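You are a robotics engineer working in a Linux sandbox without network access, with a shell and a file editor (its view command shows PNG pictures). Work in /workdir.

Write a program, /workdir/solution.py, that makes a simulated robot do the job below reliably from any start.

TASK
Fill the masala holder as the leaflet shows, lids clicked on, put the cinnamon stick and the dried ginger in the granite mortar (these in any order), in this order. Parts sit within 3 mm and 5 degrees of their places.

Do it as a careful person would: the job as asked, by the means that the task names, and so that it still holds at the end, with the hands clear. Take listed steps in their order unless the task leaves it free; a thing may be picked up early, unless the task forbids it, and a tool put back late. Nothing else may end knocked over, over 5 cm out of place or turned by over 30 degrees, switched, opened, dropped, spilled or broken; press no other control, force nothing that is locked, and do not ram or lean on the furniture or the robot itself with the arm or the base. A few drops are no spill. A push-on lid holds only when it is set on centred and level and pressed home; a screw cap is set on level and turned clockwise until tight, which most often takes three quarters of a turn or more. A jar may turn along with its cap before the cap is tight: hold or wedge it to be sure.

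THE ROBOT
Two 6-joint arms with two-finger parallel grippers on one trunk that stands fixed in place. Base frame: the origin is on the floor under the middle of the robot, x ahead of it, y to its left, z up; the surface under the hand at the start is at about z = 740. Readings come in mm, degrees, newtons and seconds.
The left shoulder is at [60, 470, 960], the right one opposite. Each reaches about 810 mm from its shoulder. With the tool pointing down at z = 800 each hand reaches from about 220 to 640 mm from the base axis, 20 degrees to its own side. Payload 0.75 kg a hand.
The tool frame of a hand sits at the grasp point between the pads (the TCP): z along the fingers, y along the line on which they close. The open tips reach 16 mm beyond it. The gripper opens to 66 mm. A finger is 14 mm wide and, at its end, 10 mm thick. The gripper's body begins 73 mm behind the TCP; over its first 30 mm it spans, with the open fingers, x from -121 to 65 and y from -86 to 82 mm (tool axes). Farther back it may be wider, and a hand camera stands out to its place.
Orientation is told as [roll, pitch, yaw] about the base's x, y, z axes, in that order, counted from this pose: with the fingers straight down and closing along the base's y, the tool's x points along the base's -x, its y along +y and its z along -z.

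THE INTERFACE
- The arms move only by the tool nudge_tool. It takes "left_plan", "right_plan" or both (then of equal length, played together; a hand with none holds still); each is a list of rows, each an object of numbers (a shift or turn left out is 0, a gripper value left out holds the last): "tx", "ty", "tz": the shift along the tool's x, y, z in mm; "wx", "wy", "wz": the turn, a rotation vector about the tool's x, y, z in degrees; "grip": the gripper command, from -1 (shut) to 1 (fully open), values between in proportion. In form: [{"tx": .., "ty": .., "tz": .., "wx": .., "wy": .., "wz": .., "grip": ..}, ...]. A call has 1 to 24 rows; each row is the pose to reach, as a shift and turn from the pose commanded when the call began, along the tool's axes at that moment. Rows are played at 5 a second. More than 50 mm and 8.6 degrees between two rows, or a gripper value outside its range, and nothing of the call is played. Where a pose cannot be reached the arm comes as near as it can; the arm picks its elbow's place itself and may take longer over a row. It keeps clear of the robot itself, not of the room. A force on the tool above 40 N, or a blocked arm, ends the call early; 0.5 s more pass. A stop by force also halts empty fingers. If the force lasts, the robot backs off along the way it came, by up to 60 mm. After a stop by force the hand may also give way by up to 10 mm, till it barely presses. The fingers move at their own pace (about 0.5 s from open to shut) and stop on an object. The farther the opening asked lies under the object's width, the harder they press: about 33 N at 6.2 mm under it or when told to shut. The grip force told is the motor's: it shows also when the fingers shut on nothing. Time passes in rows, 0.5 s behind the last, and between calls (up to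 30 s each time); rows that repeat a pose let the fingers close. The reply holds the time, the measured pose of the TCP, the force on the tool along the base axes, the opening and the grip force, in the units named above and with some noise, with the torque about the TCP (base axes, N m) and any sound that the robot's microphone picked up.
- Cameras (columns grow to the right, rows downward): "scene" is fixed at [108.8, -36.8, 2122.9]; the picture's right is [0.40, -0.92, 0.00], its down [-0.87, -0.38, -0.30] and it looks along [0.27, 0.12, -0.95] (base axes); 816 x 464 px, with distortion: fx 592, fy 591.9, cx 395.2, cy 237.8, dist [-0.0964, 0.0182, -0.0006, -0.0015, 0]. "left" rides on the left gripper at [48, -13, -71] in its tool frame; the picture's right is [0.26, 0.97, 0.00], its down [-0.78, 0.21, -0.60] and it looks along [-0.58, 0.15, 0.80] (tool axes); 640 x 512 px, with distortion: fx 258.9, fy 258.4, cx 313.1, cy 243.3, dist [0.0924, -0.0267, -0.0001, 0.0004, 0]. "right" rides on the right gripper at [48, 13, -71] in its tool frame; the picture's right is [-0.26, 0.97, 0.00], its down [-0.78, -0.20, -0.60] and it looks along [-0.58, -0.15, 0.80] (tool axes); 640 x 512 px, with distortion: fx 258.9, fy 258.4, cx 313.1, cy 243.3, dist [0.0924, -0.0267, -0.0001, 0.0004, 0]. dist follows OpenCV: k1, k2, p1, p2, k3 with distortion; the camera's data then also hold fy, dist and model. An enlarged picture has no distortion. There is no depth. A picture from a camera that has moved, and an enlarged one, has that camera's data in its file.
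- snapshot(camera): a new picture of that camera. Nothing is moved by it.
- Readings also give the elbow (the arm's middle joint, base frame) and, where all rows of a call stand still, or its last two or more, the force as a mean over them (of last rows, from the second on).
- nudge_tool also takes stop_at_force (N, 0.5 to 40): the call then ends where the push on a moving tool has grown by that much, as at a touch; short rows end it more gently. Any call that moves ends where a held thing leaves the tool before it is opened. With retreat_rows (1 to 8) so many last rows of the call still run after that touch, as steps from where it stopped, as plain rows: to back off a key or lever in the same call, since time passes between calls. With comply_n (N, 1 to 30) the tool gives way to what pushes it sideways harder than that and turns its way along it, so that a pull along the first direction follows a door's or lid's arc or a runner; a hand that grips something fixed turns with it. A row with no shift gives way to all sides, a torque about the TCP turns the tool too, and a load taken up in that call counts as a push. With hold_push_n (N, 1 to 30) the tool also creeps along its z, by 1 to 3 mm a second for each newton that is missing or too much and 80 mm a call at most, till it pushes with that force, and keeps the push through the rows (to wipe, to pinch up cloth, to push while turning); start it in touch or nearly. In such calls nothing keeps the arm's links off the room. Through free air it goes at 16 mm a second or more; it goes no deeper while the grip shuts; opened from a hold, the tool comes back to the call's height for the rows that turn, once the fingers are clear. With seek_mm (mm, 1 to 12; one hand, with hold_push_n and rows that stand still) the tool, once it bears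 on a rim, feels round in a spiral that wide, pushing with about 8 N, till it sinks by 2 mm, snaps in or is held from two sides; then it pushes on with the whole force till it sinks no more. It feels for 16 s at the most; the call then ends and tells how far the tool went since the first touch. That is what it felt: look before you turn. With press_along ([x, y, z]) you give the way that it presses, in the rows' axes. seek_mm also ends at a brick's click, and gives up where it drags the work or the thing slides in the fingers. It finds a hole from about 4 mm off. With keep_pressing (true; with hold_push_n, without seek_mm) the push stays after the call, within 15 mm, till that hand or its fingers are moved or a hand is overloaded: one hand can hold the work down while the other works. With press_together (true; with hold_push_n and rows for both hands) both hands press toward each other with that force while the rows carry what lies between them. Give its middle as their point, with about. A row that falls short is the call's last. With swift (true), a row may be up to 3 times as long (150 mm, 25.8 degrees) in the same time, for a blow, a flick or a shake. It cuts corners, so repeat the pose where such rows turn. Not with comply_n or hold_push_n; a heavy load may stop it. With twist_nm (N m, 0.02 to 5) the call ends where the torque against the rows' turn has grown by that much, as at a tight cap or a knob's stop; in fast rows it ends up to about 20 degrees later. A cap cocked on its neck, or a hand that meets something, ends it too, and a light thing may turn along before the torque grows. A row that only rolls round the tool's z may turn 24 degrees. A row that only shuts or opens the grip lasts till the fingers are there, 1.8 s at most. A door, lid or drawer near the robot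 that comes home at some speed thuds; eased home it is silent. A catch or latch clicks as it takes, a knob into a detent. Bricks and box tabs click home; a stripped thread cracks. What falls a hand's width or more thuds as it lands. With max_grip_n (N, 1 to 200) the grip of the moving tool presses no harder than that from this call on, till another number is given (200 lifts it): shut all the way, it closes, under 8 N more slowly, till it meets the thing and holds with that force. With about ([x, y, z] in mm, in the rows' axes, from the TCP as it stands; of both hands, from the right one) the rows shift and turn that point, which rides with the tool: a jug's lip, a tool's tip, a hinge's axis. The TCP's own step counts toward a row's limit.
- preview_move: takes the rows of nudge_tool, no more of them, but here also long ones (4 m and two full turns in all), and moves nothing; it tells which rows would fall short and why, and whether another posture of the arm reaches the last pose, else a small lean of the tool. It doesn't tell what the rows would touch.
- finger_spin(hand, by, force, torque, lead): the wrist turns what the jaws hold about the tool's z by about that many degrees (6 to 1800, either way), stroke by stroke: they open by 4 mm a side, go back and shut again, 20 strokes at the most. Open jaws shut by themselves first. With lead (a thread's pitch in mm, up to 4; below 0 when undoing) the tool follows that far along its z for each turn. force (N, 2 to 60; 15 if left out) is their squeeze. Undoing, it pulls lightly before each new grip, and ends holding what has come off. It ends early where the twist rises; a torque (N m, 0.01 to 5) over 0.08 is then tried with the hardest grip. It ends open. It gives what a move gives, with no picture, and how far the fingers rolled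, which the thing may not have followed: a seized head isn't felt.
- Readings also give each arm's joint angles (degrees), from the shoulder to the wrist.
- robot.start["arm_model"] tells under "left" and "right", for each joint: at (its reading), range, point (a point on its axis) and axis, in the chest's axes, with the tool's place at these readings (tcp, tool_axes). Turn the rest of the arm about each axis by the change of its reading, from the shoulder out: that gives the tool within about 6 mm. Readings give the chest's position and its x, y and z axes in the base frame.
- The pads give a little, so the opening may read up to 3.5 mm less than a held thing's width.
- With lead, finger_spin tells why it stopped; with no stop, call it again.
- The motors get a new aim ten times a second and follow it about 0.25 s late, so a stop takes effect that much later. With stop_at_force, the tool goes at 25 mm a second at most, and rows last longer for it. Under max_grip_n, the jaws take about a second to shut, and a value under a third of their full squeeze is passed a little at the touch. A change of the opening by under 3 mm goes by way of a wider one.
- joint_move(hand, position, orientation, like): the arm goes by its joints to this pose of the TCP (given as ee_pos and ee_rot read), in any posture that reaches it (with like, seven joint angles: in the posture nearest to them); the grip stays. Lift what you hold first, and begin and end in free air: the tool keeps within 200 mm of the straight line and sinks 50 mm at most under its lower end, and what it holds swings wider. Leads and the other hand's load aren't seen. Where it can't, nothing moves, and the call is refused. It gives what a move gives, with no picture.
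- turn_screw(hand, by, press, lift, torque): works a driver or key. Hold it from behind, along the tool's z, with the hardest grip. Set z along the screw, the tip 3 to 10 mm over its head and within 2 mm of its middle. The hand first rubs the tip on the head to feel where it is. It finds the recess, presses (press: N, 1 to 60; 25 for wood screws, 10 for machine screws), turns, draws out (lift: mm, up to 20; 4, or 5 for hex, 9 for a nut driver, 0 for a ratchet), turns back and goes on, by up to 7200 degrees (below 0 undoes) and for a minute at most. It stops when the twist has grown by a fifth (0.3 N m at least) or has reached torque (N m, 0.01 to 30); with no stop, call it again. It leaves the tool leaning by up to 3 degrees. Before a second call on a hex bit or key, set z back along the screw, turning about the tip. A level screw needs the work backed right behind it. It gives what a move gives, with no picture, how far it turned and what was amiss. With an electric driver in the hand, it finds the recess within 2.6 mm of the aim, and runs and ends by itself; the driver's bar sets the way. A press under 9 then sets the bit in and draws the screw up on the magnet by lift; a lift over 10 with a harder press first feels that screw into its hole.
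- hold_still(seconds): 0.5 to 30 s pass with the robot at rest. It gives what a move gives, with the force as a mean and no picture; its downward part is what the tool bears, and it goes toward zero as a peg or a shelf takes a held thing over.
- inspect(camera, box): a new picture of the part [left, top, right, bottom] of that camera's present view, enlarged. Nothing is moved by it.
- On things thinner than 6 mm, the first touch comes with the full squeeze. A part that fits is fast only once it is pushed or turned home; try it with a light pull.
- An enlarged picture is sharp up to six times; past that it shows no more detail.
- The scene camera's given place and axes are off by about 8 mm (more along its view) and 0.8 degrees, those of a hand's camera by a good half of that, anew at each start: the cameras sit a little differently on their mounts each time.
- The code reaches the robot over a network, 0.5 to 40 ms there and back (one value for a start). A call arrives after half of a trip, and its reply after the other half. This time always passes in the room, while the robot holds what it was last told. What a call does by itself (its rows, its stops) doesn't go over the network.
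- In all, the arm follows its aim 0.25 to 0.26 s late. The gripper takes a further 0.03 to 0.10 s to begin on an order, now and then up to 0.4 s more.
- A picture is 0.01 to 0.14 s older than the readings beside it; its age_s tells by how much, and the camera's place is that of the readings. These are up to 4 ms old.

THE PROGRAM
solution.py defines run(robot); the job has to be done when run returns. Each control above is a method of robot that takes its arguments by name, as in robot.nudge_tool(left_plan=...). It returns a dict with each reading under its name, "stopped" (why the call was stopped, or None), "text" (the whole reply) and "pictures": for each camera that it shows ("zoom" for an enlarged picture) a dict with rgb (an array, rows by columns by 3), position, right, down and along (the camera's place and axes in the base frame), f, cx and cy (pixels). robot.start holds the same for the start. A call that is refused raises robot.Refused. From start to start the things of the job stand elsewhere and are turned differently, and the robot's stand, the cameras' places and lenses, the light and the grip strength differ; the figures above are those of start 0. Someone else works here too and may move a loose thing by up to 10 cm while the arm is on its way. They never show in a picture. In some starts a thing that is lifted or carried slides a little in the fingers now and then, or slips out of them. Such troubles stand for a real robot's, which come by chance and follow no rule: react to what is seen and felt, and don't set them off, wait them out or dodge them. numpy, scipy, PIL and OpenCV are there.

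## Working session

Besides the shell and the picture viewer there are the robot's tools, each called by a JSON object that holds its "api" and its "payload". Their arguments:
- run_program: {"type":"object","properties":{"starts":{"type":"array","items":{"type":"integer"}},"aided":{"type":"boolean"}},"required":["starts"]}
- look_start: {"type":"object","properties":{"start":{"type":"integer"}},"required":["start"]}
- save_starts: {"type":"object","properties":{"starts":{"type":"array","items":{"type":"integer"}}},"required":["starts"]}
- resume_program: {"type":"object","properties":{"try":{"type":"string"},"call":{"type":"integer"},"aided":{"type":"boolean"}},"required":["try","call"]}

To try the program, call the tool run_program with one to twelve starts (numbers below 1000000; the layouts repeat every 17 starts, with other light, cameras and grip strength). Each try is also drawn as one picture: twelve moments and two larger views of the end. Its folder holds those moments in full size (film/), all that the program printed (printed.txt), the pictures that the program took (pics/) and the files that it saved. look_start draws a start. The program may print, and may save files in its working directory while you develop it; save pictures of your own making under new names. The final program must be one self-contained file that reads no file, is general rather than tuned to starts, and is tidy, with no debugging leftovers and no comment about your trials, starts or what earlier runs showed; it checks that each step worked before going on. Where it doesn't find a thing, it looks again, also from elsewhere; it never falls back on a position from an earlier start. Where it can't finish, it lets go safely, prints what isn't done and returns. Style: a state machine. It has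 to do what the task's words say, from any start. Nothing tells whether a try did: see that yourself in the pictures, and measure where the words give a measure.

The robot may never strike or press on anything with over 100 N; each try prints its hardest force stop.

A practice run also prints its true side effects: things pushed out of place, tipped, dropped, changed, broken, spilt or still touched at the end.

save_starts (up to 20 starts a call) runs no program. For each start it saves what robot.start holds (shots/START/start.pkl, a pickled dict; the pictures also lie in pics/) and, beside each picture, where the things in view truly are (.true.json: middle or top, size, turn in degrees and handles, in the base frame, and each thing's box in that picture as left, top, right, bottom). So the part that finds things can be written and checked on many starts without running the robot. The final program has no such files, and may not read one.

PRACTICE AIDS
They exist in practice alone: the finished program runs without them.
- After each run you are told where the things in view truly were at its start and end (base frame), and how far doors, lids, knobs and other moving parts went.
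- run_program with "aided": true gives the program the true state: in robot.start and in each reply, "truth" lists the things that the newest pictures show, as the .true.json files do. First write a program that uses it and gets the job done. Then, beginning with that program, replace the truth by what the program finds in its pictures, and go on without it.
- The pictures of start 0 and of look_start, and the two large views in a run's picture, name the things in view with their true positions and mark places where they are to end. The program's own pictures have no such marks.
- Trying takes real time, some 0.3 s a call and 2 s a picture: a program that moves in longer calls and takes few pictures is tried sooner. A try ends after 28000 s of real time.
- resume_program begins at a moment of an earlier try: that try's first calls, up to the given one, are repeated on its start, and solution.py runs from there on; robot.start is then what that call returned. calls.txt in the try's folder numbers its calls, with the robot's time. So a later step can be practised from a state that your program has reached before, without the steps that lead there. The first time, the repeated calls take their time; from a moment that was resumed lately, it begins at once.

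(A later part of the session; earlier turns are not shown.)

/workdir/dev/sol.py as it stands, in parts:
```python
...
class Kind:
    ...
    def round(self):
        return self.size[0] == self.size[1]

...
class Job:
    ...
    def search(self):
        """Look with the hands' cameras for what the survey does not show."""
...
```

```bash
cd /workdir && for s in 1021 1028 1020; do echo == $s; awk '/pestle (left|right) to pestle/{on=1} on{print} on&&/check \[/{exit}' runs/033_start$s/out.txt | cut -c1-150 | sed 's/  */ /g'; done; cat src/20_things.py
```

```text
== 1021
 pestle right to pestle in its slot tilt 0 effort 3.4 
 853.8 approach
 found [-0.56 7.97 -1.43] lean 0.1 (0.0) yaw -0.4 support 0.80 0.79 110
 862.3 grasp
 found [ 0.02 -0.39 0.34] lean 0.0 (0.1) yaw -0.1 support 0.78 0.78 104
 at [-0.37 0.76 4.6 ] dz -4.6 q2 50.9 q5 64.0
 width 25.9 32.0
 868.1 carry
 874.0 aim
 in hand [ 1.59 -0.6 0.86 0. -0.24 -0.19] support 0.85 82 width 25.9
 holder [-0.13 -0.23 -0.72 0. -0.02 -0.04] support 0.97 254
 874.0 insert
 trimmed [ 0.8 -0.8 7.8] 0.4 [-1.8, -2.8, -0.7] []
 entered [ 1.1 -0.4 9.9] 0.3 [0.3, 0.2, -4.0] []
 centred [-0.3 1.6 14.2] 0.4 [4.0, 4.1, -3.7] []
 feel [0. 0.] [-0.6 -1.3 14.9] 0.3 [2.8, 1.8, -3.1] []
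 feel [0. 0.] [-0.4 0.2 15.3] 0.1 [2.3, 2.5, -2.5] []
 feel [0.35 1.25] [ 0.7 1.4 15.6] 0.4 [2.6, 2.7, -3.1] []
 feel [-0.91 0.93] [-1.4 -0.3 14.5] 0.2 [0.9, 0.6, -3.2] []
 feel [-1.26 -0.33] [-1.4 -0.3 14.5] 0.2 [0.9, 0.6, -3.2] []
 feel [-0.35 -1.25] [-0. -0.5 14.8] 0.3 [3.8, 4.0, -2.4] []
 feel [ 0.91 -0.93] [ 2.1 -0.7 15.3] 0.8 [4.6, 4.3, -2.2] []
 feel [1.26 0.33] [ 0.2 0.2 15.7] 0.4 [3.2, 3.1, -2.4] []
 feel [-2.23 1.34] [-2.6 1.1 16.1] 0.7 [1.3, 0.0, -2.8] []
 feel [-2.27 -1.26] [-2.5 -1.3 16.9] 0.5 [0.1, -2.1, -3.6] []
 feel [-0.05 -2.6 ] [ 1.1 -1.6 18.7] 0.5 [3.5, 3.1, -2.6] []
 feel [ 2.23 -1.34] [ 2.5 -1.8 19. ] 0.8 [1.5, 0.1, -2.1] []
 feel [2.27 1.26] [ 2.8 1.1 19.3] 1.0 [2.2, 0.8, -1.8] []
 feel [0.05 2.6 ] [-0.4 2.5 18.5] 0.8 [4.3, 3.4, -1.3] []
 feel [-2.61 -3.03] [-4.7 -3.9 19. ] 1.3 [-1.5, -1.1, -2.9] []
 feel [ 1.31 -3.78] [ 2.7 -2.6 19.2] 1.1 [3.1, 2.2, -1.7] []
 feel [ 3.93 -0.75] [ 5.2 -0.1 18.7] 1.6 [0.3, 0.3, -2.7] []
 feel [2.61 3.03] [ 2.7 1.9 18.8] 1.2 [1.2, 0.5, -3.0] []
 feel [-1.31 3.78] [-2.3 4. 19.5] 1.3 [-1.1, -0.6, -2.0] []
 feel [-3.93 0.75] [-4.2 2. 19.9] 1.0 [1.6, 0.6, -2.9] []
 913.9 aim
 in hand [ 0.15 -0.14 0.35 0. -0.18 -0.12] support 0.85 82 width 25.9
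 holder [-0.45 -0.24 -0.54 0.06 -0. -0. ] support 0.98 252
 913.9 insert
 trimmed [-0.3 0.2 9.2] 0.2 [-1.5, -1.7, 0.2] []
 entered [0.6 0.9 9.1] 0.5 [0.4, 0.0, -0.2] []
 centred [ 0.4 -0.3 8.3] 0.2 [0.2, -0.3, 0.0] []
 down [ 0.4 -0.3 8.3] 0.2 [0.2, -0.3, 0.0] []
 920.5 release
 924.3 check
 check [-0.45 2.04 3.05] lean 3.7 yaw -0.6 pitch 3.3 support 0.73 98 holder 0.93 303 []
== 1028
 pestle right to pestle in its slot tilt 0 effort 3.4 
 729.6 approach
 found [-0.5 3.7 -1. ] lean 0.0 (0.0) yaw -1.6 support 0.69 0.65 88
 738.0 grasp
 found [ 0.04 -0.19 0.43] lean 0.0 (0.0) yaw 0.0 support 0.60 0.56 78
 at [-0.16 1.01 2.06] dz -2.1 q2 51.1 q5 63.9
 width 26.1 29.3
 743.5 carry
 750.5 aim
 in hand [ 1.36 -0.45 1.48 -0.01 -0.63 1.13] support 0.84 85 width 26.1
 holder [ 0.31 0.03 -0.79 0.1 0.01 0.06] support 0.90 221
 750.5 insert
 trimmed [-0.4 -0.1 6. ] 0.2 [0.1, 1.1, -1.1] []
 entered [-0.9 -0.9 10.8] 0.3 [4.4, 3.3, -3.3] []
 centred [ 0.2 0.6 13.9] 0.6 [0.5, 0.6, -4.2] []
 feel [0. 0.] [ 0.5 0.8 14.7] 0.6 [1.9, 1.9, -3.1] []
 feel [0. 0.] [ 0.8 0.6 15.1] 0.7 [4.3, 3.5, -2.6] []
 feel [0.35 1.25] [ 0.2 0.5 16.7] 0.5 [-1.5, -0.7, -2.8] []
 feel [-0.91 0.93] [-0.1 1.6 17.2] 0.8 [5.0, 4.3, -2.5] []
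 feel [-1.26 -0.33] [-2.9 -0.9 17.2] 0.7 [-0.4, 0.4, -2.4] []
 feel [-0.35 -1.25] [-0.4 -1.3 18.6] 0.1 [-1.8, -0.4, -2.4] []
 feel [ 0.91 -0.93] [ 2.1 -0.2 19.3] 0.7 [2.8, 1.4, -1.9] []
 feel [1.26 0.33] [ 0.5 1.1 18.7] 0.7 [3.9, 2.9, -2.5] []
 feel [-2.23 1.34] [-2.5 1.6 18.8] 1.0 [-0.2, -0.3, -1.9] []
 feel [-2.27 -1.26] [-2.3 -1.7 19. ] 0.5 [0.3, -0.5, -2.2] []
 feel [-0.05 -2.6 ] [-0. -4.1 20.2] 0.6 [-1.3, -1.9, -2.2] []
 feel [ 2.23 -1.34] [ 3.3 0.3 20.7] 0.9 [3.1, 2.7, -2.6] []
 feel [2.27 1.26] [ 2.3 1.2 20.9] 0.9 [-1.2, -0.5, -2.3] []
 feel [0.05 2.6 ] [-0.3 2.9 21.3] 1.2 [0.3, 1.1, -2.9] []
 feel [-2.61 -3.03] [-2.7 -2.5 21.6] 0.8 [2.5, 2.0, -2.2] []
 feel [ 1.31 -3.78] [ 1.7 -4.4 21.3] 0.8 [2.9, 2.2, -1.0] []
 feel [ 3.93 -0.75] [ 3.4 -0.8 21.5] 0.9 [2.2, 1.2, -2.1] []
 feel [2.61 3.03] [ 3. 4.2 21.6] 1.7 [0.2, 0.2, -1.7] []
 feel [-1.31 3.78] [-1.4 3.5 21.1] 1.4 [1.9, 1.9, -2.1] []
 feel [-3.93 0.75] [-5.8 -0. 20.8] 1.4 [-2.3, -1.0, -2.2] []
 791.4 aim
 in hand [-0.49 -0.02 -0.33 0.01 0.36 0.09] support 0.86 86 width 26.1
 holder [ 0.23 0. -0.13 0.11 -0. 0.04] support 0.93 234
 791.4 insert
 trimmed [-0.1 0.5 10.3] 0.3 [0.2, 0.6, -0.6] []
 entered [0.5 0.9 7.1] 0.5 [0.5, 0.7, 1.0] []
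 centred [0. 0.3 6.2] 0.3 [1.2, 1.3, 0.1] []
 down [0. 0.3 6.2] 0.3 [1.2, 1.3, 0.1] []
 800.0 release
 804.2 check
 check [1.88 0.33 5.08] lean 1.8 yaw 0.3 pitch 1.7 support 0.84 106 holder 0.90 296 []
== 1020
 pestle right to pestle in its slot tilt 16 effort 4.2 
 638.4 approach
 found [ 0.6 -0.22 -1.3 ] lean 0.2 (0.0) yaw 0.2 support 0.73 0.47 99
 646.3 grasp
 found [0.18 0.33 0.11] lean 0.4 (0.2) yaw 0.1 support 0.71 0.53 102
 at [ 1.06 -0.12 0.9 ] dz -1.2 q2 53.1 q5 57.9
 width 25.4 32.6
 653.8 carry
 661.6 aim
 in hand [-0.84 -0.32 1.8 0.15 -0.09 -1.28] support 0.85 96 width 25.4
 holder [ 0.37 0.23 -0.88 0.12 -0.11 0.05] support 0.96 244
 661.6 insert
 trimmed [-0.1 -0.4 9.6] 0.3 [-3.0, -2.3, -0.5] []
 entered [-0.2 -0.5 9.3] 0.3 [0.5, -0.5, -0.9] []
 centred [-0.2 -0.5 9.3] 0.3 [0.5, -0.5, -0.9] []
 down [-0.2 -0.5 9.3] 0.3 [0.5, -0.5, -0.9] []
 667.2 release
 671.0 check
 check [ 4.1 -2.15 4.06] lean 3.3 yaw -0.4 pitch 3.3 support 0.82 114 holder 0.89 303 []

# ---------------------------------------------------------------- the things

TABLE_TOP, BOARD_TOP, HOLDER_TOP = 740.0, 746.0, 766.0
BOARD_SIZE, HOLDER_SIZE = (840.0, 370.0), (340.0, 210.0)

# The holder's frame lies in the middle of its top: x runs from the cloves to the tea, y to the wells.
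SPICES = ("clove", "cardamom", "pepper", "tea")
WELLS = dict(zip(SPICES, ((-120, 66), (-40, 66), (40, 66), (120, 66))))
RING_COLOURS = dict(zip(SPICES, ((178, 76, 72), (95, 148, 88), (82, 106, 168), (232, 190, 75))))
TEAK = (165, 115, 80)
MORTAR_RECESS, PESTLE_SLOT, SCOOP_SLOT = (-85, -46), (75, -22), (75, -74)
HOLLOW_DEPTH = 12.0


def in_hollow(points):
    """Whether these points, in the holder's frame, lie over a well, the recess or a slot."""
    hollows = [(centre, 23.5) for centre in WELLS.values()] + [(MORTAR_RECESS, 35.5)]
    slots = [(PESTLE_SLOT, (50.5, 16.2)), (SCOOP_SLOT, (47.5, 14.5))]
    return np.any([np.linalg.norm(points[..., :2] - centre, axis=-1) < radius for centre, radius in hollows]
                  + [(np.abs(points[..., :2] - centre) < half).all(-1) for centre, half in slots], 0)


def holder_outline():
    outline = (circle((*MORTAR_RECESS, 0), 35.5, DARKER, 4) + rectangle((*PESTLE_SLOT, 0), 101, 32.5, DARKER, 4)
               + rectangle((*SCOOP_SLOT, 0), 95, 29, DARKER, 4))
    for spice, (x, y) in WELLS.items():
        outline += circle((x, y, 0), 28.6, tone(RING_COLOURS[spice]) - tone(TEAK), 4)
        outline += rectangle((x, y - 40, 0), 62, 14, (1, -0.5, -0.4), 4)
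    return outline


HOLDER_OUTLINE = holder_outline()
HOLDER_EDGE = rectangle(np.zeros(3), *HOLDER_SIZE, (-0.5, 1, 0.2), 6, 4)
LYING = pose(rotation=rot_y(np.pi / 2))


class Lathed:
    """A shape that is round about an axis, given by (height, radius) corners from end to end.

    Marks are the corners that show as an edge even away from the silhouette, with their change of colour.
    """

    def __init__(self, corners, marks=None, edge=ANY_CHANGE, axis=np.eye(4), spacing=2.5):
        self.heights, self.radii = np.array(corners, float).T
        self.marks, self.edge, self.axis, self.spacing = marks or {}, edge, axis, spacing
        self.facing = unit(np.stack([np.diff(self.heights), -np.diff(self.radii)], 1))
        self.to_axis = inverse(axis)
        self.rings = {index: circle((0, 0, corners[index][0]), corners[index][1], self.marks.get(index, edge), spacing)
                      for index in range(1, len(corners) - 1)}

    def contains(self, points):
        local = apply(self.to_axis, points)
        return np.hypot(local[..., 0], local[..., 1]) < np.interp(local[..., 2], self.heights, self.radii) - 0.3

    def outline(self, eye):
        eye = apply(self.to_axis, eye)
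        parts = []
        for index, ring in self.rings.items():
            sight = np.c_[-ring.across @ eye - self.radii[index], eye[2] - ring.points[:, 2]]
            below, above = (sight @ self.facing[index - 1:index + 1].T > 0).T
            inward = unit(self.facing[index - 1:index + 1].sum(0))
            rim = Outline(ring.points, ring.along, ring.across * inward[0] - UP * inward[1], ring.change)
            parts.append(ring[below | above] if index in self.marks else rim[below != above])
        for index, (outward, upward) in enumerate(self.facing):
            reach = outward * np.hypot(eye[0], eye[1])
            offset = outward * self.radii[index] - upward * (eye[2] - self.heights[index])
            if abs(offset) < reach:
                for side in (1, -1):
                    out = rot_z(np.arctan2(eye[1], eye[0]) + side * np.arccos(offset / reach))[:, 0]
                    first, last = (out * self.radii[k] + UP * self.heights[k] for k in (index, index + 1))
                    parts.append(line(first, last, -out * outward - UP * upward, self.edge, self.spacing))
        return joined(parts).moved(self.axis)


def rounded_rectangle(centre, length, width, radius, change=ANY_CHANGE):
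    outline = rectangle(centre, length, width, change, 2.5, radius)
    bend = circle(centre, radius, change, 2.5)
    bend.points = bend.points - np.sign(bend.across) * [length / 2 - radius, width / 2 - radius, 0]
    return outline + bend[np.abs(bend.across[:, :2]).min(1) > 0.05]


class Scoop:
    """The scoop stands on z = 0 with its bowl toward -x."""

    handle = Lathed([(-5, 0), (-5, 7.8), (42.3, 7.8), (44.5, 5), (44.5, 0)], axis=shifted(LYING, (0, 0, 10.7)))
    hollow = rounded_rectangle(np.array([-25, 0, 18]), 34.7, 20.5, 8, DARKER)
    rim = rounded_rectangle(np.array([-25, 0, 17]), 40, 26, 9)
    foot = rounded_rectangle(np.array([-25, 0, 4.5]), 39.5, 25.5, 9)

    def contains(self, points):
        bowl = (np.abs(points - [-25, 0, 8.5]) < [17.5, 11, 8]).all(-1)
        return bowl | self.handle.contains(points)

    def outline(self, eye):
        far = self.rim[((eye - self.rim.points) * self.rim.across).sum(1) > 0]
        near = self.foot[((eye - self.foot.points) * self.foot.across).sum(1) < 0]
        handle = self.handle.outline(eye)
        return self.hollow + far + near + handle[handle.points[:, 0] > -3]


class Topped:
    """A shape whose sides take on the colour of what is around it, so that only its top is used."""

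    def __init__(self, top, corners):
        self.top, self.contains = top, Lathed(corners).contains

    def outline(self, eye):
        return self.top


def patch(centre, length, width):
    return np.stack(np.meshgrid(np.arange(-length / 2, length / 2 + 0.1), np.arange(-width / 2, width / 2 + 0.1), 0),
                    -1).reshape(-1, 3) + centre


@dataclass
class Kind:
    """What all things of one kind share. Their frame lies in the middle of the underside.

    pivot is the height of the outline that is seen from above, and least_support the share of it that has to lie on
    edges. face holds the points whose colour tells the thing; their brightness differs by least_speckle or more from
    one to the next. The foot is narrower than the body by undercut.
    """
    shape: object
    size: tuple
    pivot: float
    least_support: float
    face: np.ndarray = None
    mass: float = 0.03
    close_up: object = None
    undercut: float = 0.0
    least_speckle: float = 0.0

    @property
    def near(self):
        """The shape as a hand's camera sees it."""
        return self.close_up or self.shape

    @property
    def round(self):
        return self.size[0] == self.size[1]

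    def footprint(self, inset=0.0):
        length, width = self.size[0] - 2 * inset, self.size[1] - 2 * inset
        if self.round:
            return circle((0, 0, 0), length / 2).points
        return np.array([(-1, -1, 0), (1, -1, 0), (1, 1, 0), (-1, 1, 0)]) * (length / 2, width / 2, 0)

    def corners(self):
        return np.vstack([self.footprint(), self.footprint() + UP * self.size[2]])


def lying(corners, radius, edge=ANY_CHANGE, marks=None):
    return Lathed(corners, marks, edge, shifted(LYING, UP * radius), 2)


# A tin that lies on its side is a kind of its own, with its mouth toward +x.
RIGHTED = pose(26 * UP) @ inverse(shifted(LYING, 22 * UP))
KINDS = {
    "tin": Kind(Lathed([(1, 0), (1, 22), (38.5, 22), (52, 22), (52, 20.8), (52, 0)], {2: ANY_CHANGE, 4: DARKER}),
                (44, 44, 52), 52, 0.4, patch((0, 0, 48), 22, 22), 0.06),
    "fallen": Kind(lying([(-25, 0), (-25, 22), (12.5, 22), (26, 22), (26, 0)], 22, marks={2: ANY_CHANGE}),
                   (52, 44, 44), 22, 0.5, mass=0.06),
    "lid": Kind(Topped(circle((0, 0, 14.7), 25.1, np.add(GREYER, (0.12, 0, 0)), 2),
                       [(0, 0), (0, 26), (13, 26), (14.5, 0)]),
                (52, 52, 15), 14.7, 0.6, patch((0, 0, 15), 26, 26)),
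    "mortar": Kind(Topped(circle((0, 0, 54), 44.3, GREYER) + circle((0, 0, 54), 35, DARKER),
                          [(0, 0), (0, 34), (14, 34), (25, 42), (33, 45.5), (52, 44), (53, 0)]),
                   (91, 91, 54), 54, 0.33, circle((0, 0, 54), 40).points, 0.5,
                   Lathed([(0, 0), (0.5, 34.4), (17.2, 34.4), (17.5, 37.1), (21, 42.2), (34.4, 45.5), (52.9, 45.4),
                           (53.9, 44.4), (53.901, 34.9), (53.902, 0)], {8: DARKER}), 11),
    "pestle": Kind(lying([(-48, 0), (-47, 8), (-44, 14.5), (-15, 14.5), (32, 12), (39, 14.3), (45, 14.3), (47.3, 7),
                          (48, 0)], 14.5, GREYER),
                   (96, 29, 29), 14.5, 0.35, patch((0, 0, 27), 80, 14), 0.15, least_speckle=0.025),
    "scoop": Kind(Scoop(), (90, 26, 18), 14, 0.5, patch((20, 0, 17), 40, 8)),
    "cinnamon": Kind(lying([(-21, 0), (-21, 7.3), (21, 7.3), (21, 0)], 7.4),
                     (42, 15, 15), 7.4, 0.5, patch((0, 0, 14), 28, 8)),
    "ginger": Kind(lying([(-21.5, 0), (-17, 5), (-10, 8), (9, 8.7), (15, 6.5), (20, 2.5), (20.5, 0)], 8.5),
                   (44, 18, 17), 8.5, 0.45, patch((0, 0, 15), 26, 8)),
}

# Each thing's face: its three tones less those of the teak and its unevenness, with how much they vary.
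LOOKS = {
    "clove": ((-0.46, -0.03, -0.40, 0.22), (0.15, 0.08, 0.10, 0.06)),
    "cardamom": ((-0.09, -0.56, 0.22, 0.24), (0.15, 0.08, 0.10, 0.06)),
    "pepper": ((-1.00, -0.39, -0.51, 0.16), (0.15, 0.08, 0.10, 0.06)),
    "tea": ((-0.69, -0.19, -0.33, 0.05), (0.15, 0.08, 0.10, 0.06)),
    "lid": ((0.31, -0.55, -0.50, 0.01), (0.25, 0.12, 0.12, 0.03)),
    "mortar": ((0.36, -0.58, -0.52, 0.10), (0.15, 0.08, 0.08, 0.04)),
    "pestle": ((0.15, -0.57, -0.50, 0.20), (0.15, 0.08, 0.08, 0.04)),
    "scoop": ((0.36, -0.25, 0.01, 0.06), (0.15, 0.20, 0.13, 0.05)),
    "cinnamon": ((-0.10, 0.17, 0.05, 0.05), (0.15, 0.07, 0.10, 0.04)),
    "ginger": ((0.36, -0.36, 0.04, 0.05), (0.15, 0.15, 0.11, 0.04)),
}

# A tin's side has a coloured band, with these two colour tones, and bare steel above it.
BAND_TONES = dict(zip(SPICES, ((1.15, -0.1), (-1.15, 0.7), (-1.15, -1.35), (-0.05, 1.6))))
TIN_BAND, TIN_STEEL, TIN_CORE = (np.vstack([circle((0, 0, z), radius, spacing=6).points for z in heights])
                                 for radius, heights in ((22, range(5, 34, 7)), (22, (43, 48)), (20, range(2, 51, 6))))


@dataclass(eq=False)
class Thing:
    """A loose thing; seen_by_hand if only a search has shown it, measured once it has been seen from close by."""
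    name: str
    pose: np.ndarray
    fallen: bool = False
    seen_by_hand: bool = False
    measured: bool = False

    def __post_init__(self):
        self.sighted = self.pose

    @property
    def kind_name(self):
        return "fallen" if self.fallen else "tin" if self.name in SPICES else self.name

    @property
    def title(self):
        return self.name + " tin" * (self.name in SPICES)

    @property
    def kind(self):
        return KINDS[self.kind_name]

    def pivot(self):
        return self.pose @ pose(UP * self.kind.pivot)


def tin_at(name, where):
    """A tin at any lean; it counts as fallen once it is nearer to lying than to standing."""
    if lean_of(where) < 45 * DEG:
        return Thing(name, where)
    axis = where[:3, 2]
    level = unit(np.cross(UP, axis))
    return Thing(name, pose(where[:3, 3], np.c_[np.cross(level, axis), level, axis]) @ RIGHTED, fallen=True)


SIGHT_STEPS = np.array([1.5, 3, 5, 8, 12, 16, 21, 26, 32, 38, 45, 52, 60, 70, 80, 90, 102, 115, 130])


def unhidden(outline, eye, solids):
    """The part of an outline that none of the solids, each a (shape, pose), hides from the eye."""
    way = eye - outline.points
    distance = np.linalg.norm(way, axis=1)[:, None]
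    lengths = np.hstack([np.minimum(SIGHT_STEPS, distance), np.maximum(distance - np.arange(30, 110, 7), 1.5)])
    rays = outline.points[:, None] + lengths[..., None] * unit(way)[:, None]
    free = np.ones(len(way), bool)
    for shape, where in solids:
        free &= ~shape.contains(apply(inverse(where), rays)).any(1)
    return outline[free]


def outliner(shape, picture, solids=()):
    """A function that gives what this picture would show of the shape's outline at any pose."""
    eye = picture.camera[:3, 3]

    def outline_at(where):
        outline = shape.outline(apply(inverse(where), eye)).moved(where)
        return unhidden(outline, eye, [(shape, where), *solids])

    return outline_at


FINGERTIPS = np.array([0.0, 0.0, 16.0])


class Fingers:
    """The two wedge-shaped fingers in the tool's frame: their dark silhouette, and their bulk a little enlarged."""

    def __init__(self, opening):
        self.half = opening / 2

    def outline(self):
        edges = []
        for side in (1, -1):
            near, far = np.array([(8.4, (self.half + 0.2) * side, 16.2), (-1.9, self.half * side, 16.2)])
            edges += [line(near, far, (0, side, -1), DARKER, 1),
                      line(far, far + (-17, 4.5 * side, -50), (1, side, 0), DARKER, 2),
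                      line(near, near + (8, 18 * side, -40), (-1, 0, -1), DARKER, 2)]
        return joined(edges)

    def contains(self, points):
        back = 17 - points[..., 2]
        out = np.abs(points[..., 1]) - self.half
        return (back > 0) & (np.abs(points[..., 0]) < 6 + 0.33 * back) & (out > 0.3) & (out < 2 + 0.45 * back)
```

```bash
cd /workdir && cat src/50_plan.py
```

```text
# ---------------------------------------------------------------- planning grasps and ways

WIDE_OPEN = 66.0
HOLDER_GYRATION = 130.0
BOARD_TO_WALL = 710.0
CARRYING_REACH = 540.0


def box_points(low, high, spacing=18):
    axes = [np.linspace(a, b, int(np.ceil((b - a) / spacing)) + 1) for a, b in zip(low, high)]
    points = np.array(list(itertools.product(*axes)))
    return points[((points == low) | (points == high)).any(1)]


HAND_BODY = np.vstack([box_points((-32, -86, -110), (36, 82, -70), 23),
                       box_points((30, -26, -103), (65, 26, -84)),
                       box_points((-121, -30, -140), (-40, 30, -82), 30),
                       box_points((-45, -45, -230), (45, 45, -110), 45)])


def finger_points(opening):
    choices = (0, 8, 16, 24, 34, 44, 56, 70), (-1, 0, 1), (0, 1), (-1, 1)
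    return np.array([(x * (6.5 + 0.3 * back), side * (opening / 2 + y * max(9, 4 + 0.45 * back)), 16 - back)
                     for back, x, y, side in itertools.product(*choices)])


class Terrain:
    """What is in the hand's way, as upright columns: each has a place, half sizes, a ring, a radius and a top."""

    def __init__(self, world, things):
        self.world = world
        columns = [(world.holder, (170, 105), 0, 0, HOLDER_TOP - 7), (flat(0, 0, 0), (172, 700), 0, 0, 850)]
        columns += [(post, (0, 0), 0, 5, BOARD_TOP + 12) for post in world.posts]
        for thing in things:
            length, width, height = thing.kind.size
            ring = 40 if thing.name == "mortar" else 0
            top = apply(thing.pose, thing.kind.corners())[:, 2].max()
            columns.append((thing.pose @ pose(UP * height / 2), ((length - width) / 2, 0), ring,
                            width / 2 - ring + height / 2 * np.sin(lean_of(thing.pose)) * thing.kind.round, top))
        places, *rest = zip(*columns)
        self.centres = np.array([where[:2, 3] for where in places])
        self.cos, self.sin = np.array([rot_z(yaw_of(where))[:2, 0] for where in places]).T
        self.halves, self.rings, self.radii, self.tops = map(np.array, rest)

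    def clearance(self, points, but_holder=False):
        """How far the nearest of these points is from the nearest obstacle, beside it or above it."""
        gap = min((points[:, 2] - self.world.clutter[cells_of(points)]).min(), 60)
        low = points[points[:, 2] < self.tops.max() + gap]
        if len(low):
            x, y = (low[:, None, :2] - self.centres).transpose(2, 0, 1)
            along = np.maximum(np.abs(x * self.cos + y * self.sin) - self.halves[:, 0], 0)
            across = np.maximum(np.abs(y * self.cos - x * self.sin) - self.halves[:, 1], 0)
            beside = np.abs(np.hypot(along, across) - self.rings) - self.radii
            gap = min(gap, np.maximum(beside, low[:, 2:] - self.tops)[:, int(but_holder):].min())
        return gap

    def hand_clearance(self, tool, fingers):
        body = apply(tool, HAND_BODY)
        body[:, 2] -= 5
        return min(self.clearance(np.vstack([body, apply(tool, fingers)])), body[:, 2].min() - BOARD_TOP)

    def working_room(self, tool, fingers):
        """The hand's clearance, also from the wall on the left, with whatever slack is allowed."""
        to_wall = self.world.board[1, 3] + BOARD_TO_WALL - apply(tool, HAND_BODY)[:, 1].max()
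        return min(self.hand_clearance(tool, fingers), to_wall) + self.world.slack


@dataclass
class Grip:
    """How a kind is held: the point between the pads, the height of the fingertips, the width there and the opening.

    A thing that is hard to reach may be held higher up, by the fingertips alone; spare tells by how much.
    A tin on its side may also be held nearly along its axis, from a little to one side, or endwise.
    """
    point: tuple
    tips: float
    width: float
    opening: float
    spare: float = 0.0
    round: bool = False
    on_its_side: bool = False

    def poses(self):
        """The tool's poses in the thing's frame, each with how much less sure it is than the plain one."""
        holds = [(tilt, 0, 0) for tilt in TILTS if tilt <= 48 and (tilt >= 0 or not self.round)]
        holds += [(tilt, self.spare, short) for tilt in TILTS for short in (0, 4, 8, 12)
                  if self.spare and 30 + 2.5 * short <= tilt <= 56 + self.spare]
        holds = [(*hold, 0) for hold in holds]
        holds += [(tilt, 0, 0, roll) for tilt in (30, 39, 48, 56, 64, 72) for roll in (-15, 0, 15)
                  if self.on_its_side and (roll or tilt > 48)]
        (x, y, z), poses = self.point, []
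        azimuths = [0] if self.round else [0, np.pi]
        for (tilt, rise, short, roll), side, azimuth in itertools.product(holds, sorted({y, -y}), azimuths):
            rotation = turn((roll * DEG, 0, 0)) @ aimed(azimuth, tilt * DEG)
            depth = 16 - (z - self.tips - rise / 2 - 6 * abs(np.sin(tilt * DEG))) / np.cos(tilt * DEG)
            position = (x - short * np.cos(azimuth), side, z + rise * (0.5 + short / 25)) - depth * rotation[:, 2]
            poses.append((pose(position, rotation), (tilt / 25) ** 2 + 3 * (rise > 0) + short ** 2 / 5 + abs(roll) / 5))
        for tilt, azimuth in itertools.product((0, 16, 30, 42, 50) * self.on_its_side, (-90, 90)):
            rotation = aimed(azimuth * DEG, tilt * DEG)
            poses.append((pose(z * UP - 22 * rotation[:, 2], rotation), (tilt / 25) ** 2 + 6))
        return poses


TILTS = (-30, -20, -10, 0, 8, 16, 24, 30, 35, 39, 42, 45, 48, *range(50, 73, 2))
GRIPS = {
    "tin": Grip((0, 0, 35), 18, 44, 64, 16, True),
    "fallen": Grip((8, 0, 22), 12.5, 48, 66, on_its_side=True),
    "lid": Grip((0, 0, 8), 0.5, 52, 66, 4, True),
    "mortar": Grip((0, 39.7, 45), 35, 12, 26, 0, True),
    "pestle": Grip((-3, 0, 14.5), 10.5, 28, 42),
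    "scoop": Grip((-22, 0, 14), 10, 26, 42),
    "cinnamon": Grip((0, 0, 7.5), 1.5, 14.5, 32, 3),
    "ginger": Grip((0, 0, 8), 1.5, 17, 34, 3),
}
UNTURNED = [np.eye(4)]
SPINS = [flat(0, 0, 0, angle) for angle in np.arange(0, 360, 10) * DEG]
TIPPED = [spin @ pose(5 * UP, rot_y(12 * DEG)) for spin in SPINS]
HOVER = 70.0


def strain(arm, tool, mass=0.0, lifting=False):
    """How awkward a tool pose, and the hover above it, are for the arm with this mass; infinite if out of reach."""
    joints = arm.model.rough_joints(tool)
    room = np.minimum(joint_room(joints), joint_room(arm.model.rough_joints(shifted(tool, HOVER * UP))))
    effort = (10 / (np.abs(room) / DEG + 3)) ** 2 + (joints[..., 3] / 1.2) ** 2 + (joints[..., 5] / 2) ** 2
    for mishap in arm.mishaps:
        near = np.linalg.norm(tool[..., :3, 3] - mishap[:3, 3], axis=-1) < 40
        effort += 4 * (near & ((tool[..., :3, :3] * mishap[:3, :3]).sum((-1, -2)) > 1 + 2 * np.cos(12 * DEG)))
    if lifting:
        effort += np.where(overloaded(joints, mass), np.inf, 15 * overloaded(joints, 1.25 * mass))
    return np.where(room > 0, effort + 7 * overloaded(joints, mass), np.inf)


def bearing_of(arm, point):
    x, y, _ = point - shoulder(arm.hand)
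    return np.arctan2(y, x)


def drawn_back(arm, tool, up, back):
    """A tool pose raised and drawn toward the arm's shoulder."""
    return shifted(tool, rot_z(bearing_of(arm, tool[:3, 3])) @ (-back, 0, up))


@dataclass
class Way:
    """One way for an arm to hold a thing at a place; where is the thing's pose, turned to suit it if it may be."""
    effort: float
    arm: Arm
    grasp: np.ndarray
    doubt: float
    where: np.ndarray


def ways(arms, grasps, where, spins, terrain, opening, mass=0.0, lifting=False):
    """For each arm and each of the grasps, the easiest way to hold a thing at this pose."""
    fingers, found = finger_points(opening), []
    for arm in arms:
        bearing = bearing_of(arm, where[:3, 3])
        x, y, _ = aimed(bearing, 55 * DEG)[:, 2] @ where[:3, :3]
        turned = where @ flat(0, 0, 0, np.arctan2(y, x) * (len(spins) > 1)) @ np.array(spins)
        tipping = np.array([15 * lean_of(spin) for spin in spins])
        for grasp, doubt in grasps:
            best = Way(np.inf, arm, grasp, doubt, where)
            tools = turned @ grasp
            camera_behind = tools[:, :3, 0] @ rot_z(bearing)[:, 0] < (-0.3 if doubt > 2.5 and len(spins) > 1 else 0.8)
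            lopsided = (np.maximum(np.abs(tools[:, 2, 1]) - 0.25, 0) / 0.08) ** 2 * lifting
            efforts = np.where(camera_behind, strain(arm, tools, mass, lifting) + tipping + lopsided, np.inf)
            for index in efforts.argsort():
                if efforts[index] >= best.effort:
                    break
                clearance = terrain.working_room(tools[index], fingers) if terrain else np.inf
                effort = efforts[index] + (8 / (clearance + 1)) ** 2 if clearance > 2 else np.inf
                if effort < best.effort:
                    best.effort, best.where = effort, turned[index]
            found.append(best)
    return found


def least(options):
    return min((way.effort + way.doubt for way in options), default=np.inf)


@dataclass(eq=False)
class Seat:
    """Where a thing is to end, in the holder's frame, and how far it slides in to get there."""
    title: str
    name: str
    pose: np.ndarray
    depth: float

    @property
    def kind_name(self):
        return "tin" if self.name in SPICES else self.name

    @property
    def spins(self):
        return SPINS if KINDS[self.kind_name].round or not self.depth else UNTURNED

    def thing(self, holder):
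        return Thing(self.name, holder @ self.pose)

    def holds(self, off):
        """Whether a thing that is seen at this pose in the seat's frame is home."""
        if KINDS[self.kind_name].round:
            near = np.linalg.norm(off[:2, 3]) < 4.5 and lean_of(off) < 7 * DEG
        else:
            most_rise = 2 if self.name == "scoop" else 6.5
            near = np.linalg.norm(off[:2, 3]) < 5.5 and -7 < np.arcsin(off[2, 0]) / DEG < most_rise
        return near and off[2, 3] < 5.5


# The scoop is aimed a little toward its bowl's end: unlike the bowl, its handle could stay on the rim unfelt.
STAGES = [
    [Seat(f"{spice} tin in its well", spice, flat(*WELLS[spice], -12), 12) for spice in SPICES],
    [Seat(f"lid on the {spice} tin", "lid", flat(*WELLS[spice], 29.5), 10.5) for spice in SPICES],
    [Seat("mortar in its recess", "mortar", flat(*MORTAR_RECESS, -12), 12)],
    [Seat("pestle in its slot", "pestle", flat(*PESTLE_SLOT, -12), 9)],
    [Seat("scoop in its slot", "scoop", flat(*SCOOP_SLOT, -12) @ flat(-0.6, 0, 0), 11)],
    [Seat(f"{name} in the mortar", name, flat(*MORTAR_RECESS, 20), 0) for name in ("cinnamon", "ginger")],
]
SEATS = list(itertools.chain(*STAGES))

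# Places on the holder's top at which one arm can leave the mortar for the other.
MORTAR_STOPOVERS = [flat(x, -30, 0) for x in (-10, 20, 50)]


@dataclass
class Move:
    """One pick and one setting down; with no seat, the thing is only set down at a handier spot."""
    effort: float
    arm: Arm
    thing: Thing
    grasp: np.ndarray
    start: np.ndarray
    end: np.ndarray
    seat: Seat
    holder: np.ndarray

    @property
    def grip_point(self):
        """The point of the thing that is to lie midway between the pads."""
        return apply(self.grasp, apply(inverse(self.grasp), GRIPS[self.thing.kind_name].point) * (1, 0, 1))


@dataclass
class Pull:
    """The shut fingers dip into a hollow of the holder at one pose and draw it along to the other."""
    arm: Arm
    start: np.ndarray
    end: np.ndarray
    holder: np.ndarray


def easiest(moves):
    return min((move for move in moves if move and move.effort < np.inf), key=lambda move: move.effort, default=None)


class Planner:
    """Chooses the next move from what is known of the world."""

    def __init__(self, arms, world, done):
        self.arms, self.world = arms, world
        self.placed = [seat.thing(world.holder) for seat in done if seat.depth]
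        self.left = [seat for seat in SEATS if seat not in done]
        self.due = next((due for due in ([seat for seat in stage if seat not in done] for stage in STAGES) if due), [])

    def terrain(self, *without, more=()):
        things = (*self.world.things, *self.placed, *more)
        return Terrain(self.world, [thing for thing in things if thing not in without])

    def filled_by_then(self, thing):
        """What else may have been put into the holder when this thing's turn comes."""
        last = max(index for index, stage in enumerate(STAGES) if thing.name in [seat.name for seat in stage])
        seats = itertools.chain(*STAGES[:last + 1])
        return [seat.thing(self.world.holder) for seat in seats if seat.depth and seat in self.left]

    def picks(self, thing, terrain, where=None, spins=SPINS, lifting=True):
        grip = GRIPS[thing.kind_name]
        return ways(self.arms, grip.poses, thing.pose if where is None else where, spins if grip.round else UNTURNED,
                    terrain, grip.opening, thing.kind.mass, lifting)

    def settings(self, seat, terrain):
        grip = GRIPS[seat.kind_name]
        return ways(self.arms, grip.poses, self.world.holder @ seat.pose, seat.spins, terrain, grip.width + 6,
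                    KINDS[seat.kind_name].mass)

    def rightings(self, thing):
        """The ways to stand a fallen tin up on a free spot."""
        grasps = [(RIGHTED @ grasp, 0) for grasp, _ in GRIPS["fallen"].poses]
        options = [ways(self.arms, grasps, spot, SPINS[::2] + TIPPED[::2], self.terrain(thing), GRIPS["fallen"].opening)
                   for spot in self.free_spots(replace(thing, fallen=False))[::2]]
        best = [min(each, key=lambda way: way.effort) for each in zip(*options)]
        return [replace(way, where=way.where @ RIGHTED) for way in best]

    def landing(self, arm, held, places, spins):
        """The easiest way to set a thing down at one of these places as it is held; or None."""
        options = [way for where in places
                   for way in ways([arm], [(inverse(held.pose), 0)], where, spins, self.terrain(), arm.opening + 6)]
        return min((way for way in options if way.effort < np.inf), key=lambda way: way.effort, default=None)

    def joined(self, thing, picks, settings, seat):
        return easiest(Move(pick.effort + put.effort + pick.doubt, pick.arm, thing, pick.grasp, pick.where, put.where,
                            seat, self.world.holder) for pick, put in zip(picks, settings))

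    def free_spots(self, thing, unwanted=lambda where: False):
        """Poses on the board, between the arms, at which the thing would stand in full view and clear of all else."""
        terrain, spots = self.terrain(thing), []
        half_x, half_y = np.array(BOARD_SIZE) / 2 - thing.kind.size[0] / 2 - 8
        for x, y in itertools.product(np.linspace(-half_x, half_x, 38), np.linspace(-half_y, half_y, 15)):
            where = self.world.board @ flat(x, y, 0)
            gap = terrain.clearance(where[None, :3, 3]) - thing.kind.size[0] / 2
            in_view = self.world.room_in_view[cells_of(where[:3, 3])] > thing.kind.size[0] / 2 + 25
            if gap > 10 and in_view and not unwanted(where):
                spots.append((abs(where[1, 3]) / 20 + where[0, 3] / 20 - min(gap, 25), where))
        chosen = []
        for _, where in sorted(spots, key=lambda each: each[0]):
            if len(chosen) < 12 and all(apart(where, other) > 50 for other in chosen):
                chosen.append(where)
        yaws = [0] if thing.kind.round else np.arange(0, 360, 30) * DEG
        return [where @ flat(0, 0, 0, yaw) for where in chosen for yaw in yaws]

    def aside(self, thing, settings=None, unwanted=lambda where: False, more_spots=()):
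        """The move to a free spot from which the thing will be easiest to take to its seat; the effort is of both."""
        picks = self.picks(thing, self.terrain(thing))
        if least(picks) == np.inf:
            return None
        steep = min(picks, key=lambda way: way.effort + way.doubt).grasp[2, 0] < -0.65 and thing.kind.round
        if settings is None:
            seat = next(seat for seat in self.left + SEATS if seat.name == thing.name)
            settings = self.rightings(thing) if thing.fallen else self.settings(seat, self.terrain(*self.world.things))
        terrain, moves = self.terrain(thing, more=self.filled_by_then(thing)), []
        for spot in (*self.free_spots(thing, unwanted), *more_spots):
            there = puts = self.picks(thing, terrain, spot)
            if steep or thing.name == "mortar":
                puts = self.picks(thing, terrain, spot, SPINS + TIPPED * bool(steep), lifting=False)
            first = self.joined(thing, picks, puts, None)
            second = self.joined(thing, there, settings, None)
            if first:
                first.effort += 3 + (second.effort if second else 100)
                moves.append(first)
        return easiest(moves)

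    def delivery(self, things, seat):
        """The move of one of these things to the seat, or toward it where that is much easier."""
        fallen = things[0].fallen
        settings = self.rightings(things[0]) if fallen else self.settings(seat, self.terrain(*things))
        picks = {thing: self.picks(thing, self.terrain(thing)) for thing in things}
        direct = easiest(self.joined(thing, picks[thing], settings, None if fallen else seat) for thing in things)
        if least(settings) == np.inf or direct and direct.effort < 7:
            return direct
        stopovers = [self.world.holder @ where for where in MORTAR_STOPOVERS if seat.name == "mortar"]
        detour = self.aside(min(things, key=lambda each: least(picks[each])), settings, more_spots=stopovers)
        return easiest([direct, detour if detour and detour.effort < 100 else None])

    def unblocking(self, thing):
        """The move that takes away a neighbour which hampers the grasp of this thing."""
        hampered = least(self.picks(thing, self.terrain(thing)))
        near = [other for other in self.world.things if other is not thing and apart(other.pose, thing.pose) < 170]
        near.sort(key=lambda other: apart(other.pose, thing.pose))
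        for count, other in enumerate(near * int(hampered > 10), 1):
            if least(self.picks(thing, self.terrain(thing, *near[:count]))) < hampered - 8:
                move = self.aside(other, unwanted=lambda where: apart(where, thing.pose) < 150)
                if move:
                    return move
        return None

    def urgent(self, thing):
        """Whether a thing lies on the holder, or so close behind it that the filled holder would be in the way."""
        if not within(self.world.holder, HOLDER_SIZE, thing.pose[:3, 3], -130):
            return False
        now, then = (least(self.picks(thing, self.terrain(*self.world.things, more=more)))
                     for more in ((), self.filled_by_then(thing)))
        return within(self.world.holder, HOLDER_SIZE, thing.pose[:3, 3]) or then > now + 4

    def room_for(self, pull):
        """A move that takes a thing out of the holder's way, or None."""
        def crowds(where):
            return within(pull.holder, HOLDER_SIZE, where[:3, 3], -55)

        things = [thing for thing in self.world.things if crowds(thing.pose) and thing.name != "pestle"]
        return next(filter(None, (self.aside(thing, unwanted=crowds) for thing in things)), None)

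    def next_move(self):
        """Urgent things go first; then the seats that are hardest to reach, since the nearer ones would screen them."""
        seats = sorted(self.due, key=lambda seat: -least(self.settings(seat, None)))
        for thing in filter(self.urgent, self.world.things):
            seat = next((seat for seat in seats if seat.name == thing.name), None)
            move = self.unblocking(thing) or seat and self.delivery([thing], seat) or self.aside(thing)
            if move:
                return move
        hampered = []
        for seat in seats:
            things = self.world.named(seat.name)
            move = things and self.delivery(things, seat)
            if move and least(self.picks(move.thing, self.terrain(move.thing))) < 10:
                return move
            hampered.append((things, move or None))
        for things, _ in hampered:
            for move in filter(None, map(self.unblocking, things)):
                return move
        return easiest(move for _, move in hampered)

    def awkwardness(self, holder):
        """How far beyond comfort the seats that are left would lie with the holder at this pose."""
        world, total = copy.copy(self.world), 0.0
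        world.holder = holder
        for seat in (seat for seat in self.left if seat.depth):
            where, grip, efforts = holder @ seat.pose, GRIPS[seat.kind_name], []
            before = [other.thing(holder) for other in SEATS[:SEATS.index(seat)] if other.name != "lid"]
            terrain = None if grip.round else Terrain(world, before)
            for arm in self.arms:
                spin = flat(0, 0, 0, (bearing_of(arm, where[:3, 3]) - yaw_of(where)) * grip.round)
                efforts.append(least(ways([arm], grip.poses, where, [spin], terrain, grip.width + 6)))
            total += np.clip(min(efforts) - 8, 0, 30) + min(*efforts, 8) / 8
        return total

    def pull(self):
        """A pull that brings the seats within easy reach and leaves the holder near its first place; or None."""
        world, terrain = self.world, Terrain(self.world, [])
        best, chosen = self.awkwardness(world.holder) - 5, None
        edge = rectangle(np.zeros(3), *HOLDER_SIZE, spacing=12).points - 18 * UP

        def strayed(holder):
            turned = abs(yaw_of(inverse(world.first_holder) @ holder))
            return max(apart(holder, world.first_holder) / 44, turned / (20 * DEG))

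        hollows = [(seat.pose[:3, 3] * [1, 1, 0], 35.5 if seat.name == "mortar" else 23.5)
                   for seat in self.left if seat.kind_name in ("tin", "mortar") and best > 4]
        for (centre, radius), angle in itertools.product(hollows, np.arange(0, 360, 12) * DEG):
            way, holder, length = rot_z(angle)[:, 0], world.holder, 0
            while length < 57 and way @ holder[:3, :3] @ centre > 0:
                ahead = dragged(holder, centre, way * 3)
                too_far = strayed(ahead) > max(strayed(holder), 1)
                if too_far or terrain.clearance(apply(ahead, edge), but_holder=True) < 15:
                    break
                holder, length = ahead, length + 3
            if length > 8 and (score := self.awkwardness(holder)) < best:
                if dip := self.dip(apply(world.holder, centre), way, radius, length):
                    best, chosen = score, Pull(*dip, holder)
        return chosen

    def dip(self, centre, way, radius, length):
        """The easiest arm and its two poses for a pull by this length with the fingers in the hollow at this centre."""
        options, terrain = [(np.inf, None)], self.terrain()
        for arm, tilt in itertools.product(self.arms, (0, 10, 20)):
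            rotation = aimed(bearing_of(arm, centre), tilt * DEG)
            start = pose(centre - 11 * UP - 16 * rotation[:, 2], rotation)
            end = shifted(start, way * (length + radius - np.abs(way @ rotation[:, :2]) @ (6.8, 7)))
            if all(terrain.hand_clearance(shifted(tool, 11 * UP), finger_points(0)) > 3 for tool in (start, end)):
                options.append((strain(arm, start) + strain(arm, end) + tilt / 10, (arm, start, end)))
        return min(options, key=lambda each: each[0])[1]


def dragged(holder, point, shift):
    """Where the holder slides to when a point of it is drawn a little way."""
    lever = holder[:3, :3] @ point
    swing = np.cross(lever, shift)[2] / (HOLDER_GYRATION ** 2 + lever @ lever)
    return pose(holder[:3, 3] + shift - swing * np.cross(UP, lever), rot_z(swing) @ holder[:3, :3])


def kept_near(arm, poses, board):
    """The same way, drawn toward the shoulder between its ends, so that what slips out stays within reach."""
    reaches = np.array([np.linalg.norm((where[:3, 3] - shoulder(arm.hand))[:2]) for where in poses])
    bearings = np.array([bearing_of(arm, where[:3, 3]) for where in poses])
    off_the_edge = (board[0, 3] - 30 - shoulder(arm.hand)[0]) / np.maximum(np.cos(bearings), 0.1)
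    ends = [reaches[end] - 1800 * np.abs(bearings - bearings[end]) for end in (0, -1)]
    backs = np.maximum(reaches - np.max([*ends, np.maximum(off_the_edge, CARRYING_REACH)], 0), 0)

    plain = arm.model.rough_joints(np.array(poses))
    for part in (1, 0.5):
        way = np.array([drawn_back(arm, where, 0, part * back) for where, back in zip(poses, backs)])
        # Where the wrist would come near straight, the hand dips a little.
        dips = np.maximum(min(plain[:, 4].min(), 18 * DEG) - arm.model.rough_joints(way)[:, 4], 0)
        for where, bearing, dip in zip(way, bearings, dips):
            where[:3, :3] = turn(rot_z(bearing)[:, 1] * dip) @ where[:3, :3]
        if joint_room(arm.model.rough_joints(way)).min() > min(joint_room(plain).min(), 4 * DEG) - DEG:
            return way
    return poses


def route(arm, goal, terrain, held=None):
    """Legs of tool poses that lead up, across and down to a goal, no higher than need be.

    held is the thing in the hand, with its pose in the tool's frame; it is kept as level as it is at both ends.
    """
    start = arm.tool
    first, last = arm.model.joints(start), arm.model.joints(goal)
    swings = np.abs(last - first)
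    count = 3 + int(swings[:3].max() / (1.5 * DEG) + swings.max() / (8 * DEG))
    may_tumble = held is not None and held.name != "mortar"
    parts = np.linspace(0, 1, 3 * count if may_tumble else count)
    across = [arm.model.tool(first + part * (last - first)) for part in parts]
    for part, where in zip(parts, across):
        where[2, 3] = start[2, 3] + part * (goal[2, 3] - start[2, 3])
        if held is not None:
            upward = unit(start[2, :3] + part * (goal[2, :3] - start[2, :3]))
            where[:3, :3] = turn(np.cross(where[:3, :3] @ upward, UP)) @ where[:3, :3]
    points, margin, slope = finger_points(WIDE_OPEN), 22, 0
    if held is not None:
        bulk = [apply(held.pose, held.kind.corners() * (part, part, 1)) for part in (0, 0.5, 1)]
        points, margin = np.vstack([finger_points(arm.opening), *bulk]), 28
    if may_tumble:
        across, slope = kept_near(arm, across, terrain.world.board), 0.7

    def shortfall(where):
        low = apply(where, points)
        return margin - min(terrain.hand_clearance(where, points), (low[:, 2] - terrain.world.surface(low)).min())

    def needed_height(where):
        rise = 0.0
        while (more := shortfall(shifted(where, UP * rise))) >= 0 and where[2, 3] + rise < 1100:
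            rise += np.clip(more, 4, 12)
        return where[2, 3] + rise if rise else 0

    needed = np.array([needed_height(where) for where in across])
    heights = [(needed - slope * np.array([apart(where, other) for other in across])).max() for where in across]
    across = [shifted(where, UP * max(height - where[2, 3], 0)) for where, height in zip(across, heights)]
    legs = [[between(start, across[0], part) for part in np.linspace(0, 1, 6)], across,
            [between(across[-1], goal, part) for part in np.linspace(0, 1, 6)]]
    return [leg for leg in legs if np.abs(as_step(inverse(leg[0]) @ leg[-1]) / spread(1, 0.5)).max() > 1]
```

```bash
cd /workdir && cat > dev/st_trim.py <<'E'
import glob,re,collections,numpy as np
def vec(s): return [float(x) for x in re.search(r'\[([^\]]*)\]',s).group(1).split()]
D=collections.defaultdict(list)
for f in sorted(glob.glob('/workdir/runs/0[23]*/out.txt')):
    run=f.split('/')[-2]
    if run<'027': continue
    name=None
    for l in open(f):
        m=re.match(r'\s+(\w+) (left|right) to ',l)
        if m: name=m.group(1); name='tin' if name in('clove','tea','pepper','cardamom') else name
        if l.strip().startswith('trimmed'): D[name].append((vec(l)[2],run))
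for k,v in D.items():
    a=np.array([x[0] for x in v]); print(k,len(a),np.percentile(a,[0,5,50,95,99]).round(1),sorted(v)[-6:])
E
./py dev/st_trim.py
```

```text
tin 217 [ 6.2  9.1 12.1 15.4 16.9] [(16.1, '030_start1016'), (16.2, '027_start29'), (16.5, '031_start1005'), (17.0, '028_start52'), (22.7, '027_start43'), (27.1, '033_start1021')]
lid 178 [ 6.5  9.3 12.5 14.7 15.6] [(15.0, '027_start29'), (15.1, '033_start1027'), (15.3, '028_start32'), (15.5, '031_start1010'), (15.8, '028_start37'), (16.5, '027_start23')]
mortar 41 [ 6.6 11.4 13.9 16.9 18.2] [(15.5, '028_start33'), (15.5, '031_start1010'), (16.7, '027_start205'), (16.9, '033_start1028'), (18.1, '029_start1013'), (18.3, '027_start28')]
pestle 43 [ 5.1  6.1  9.2 12.2 12.8] [(11.7, '028_start24'), (11.7, '028_start31'), (11.8, '033_start1023'), (12.3, '027_start28'), (12.6, '028_start38'), (12.9, '027_start43')]
scoop 38 [ 6.8  7.8 12.6 13.7 14.1] [(13.4, '031_start1016'), (13.6, '033_start1025'), (13.7, '027_start23'), (13.7, '028_start24'), (13.8, '033_start1027'), (14.3, '033_start1024')]
```

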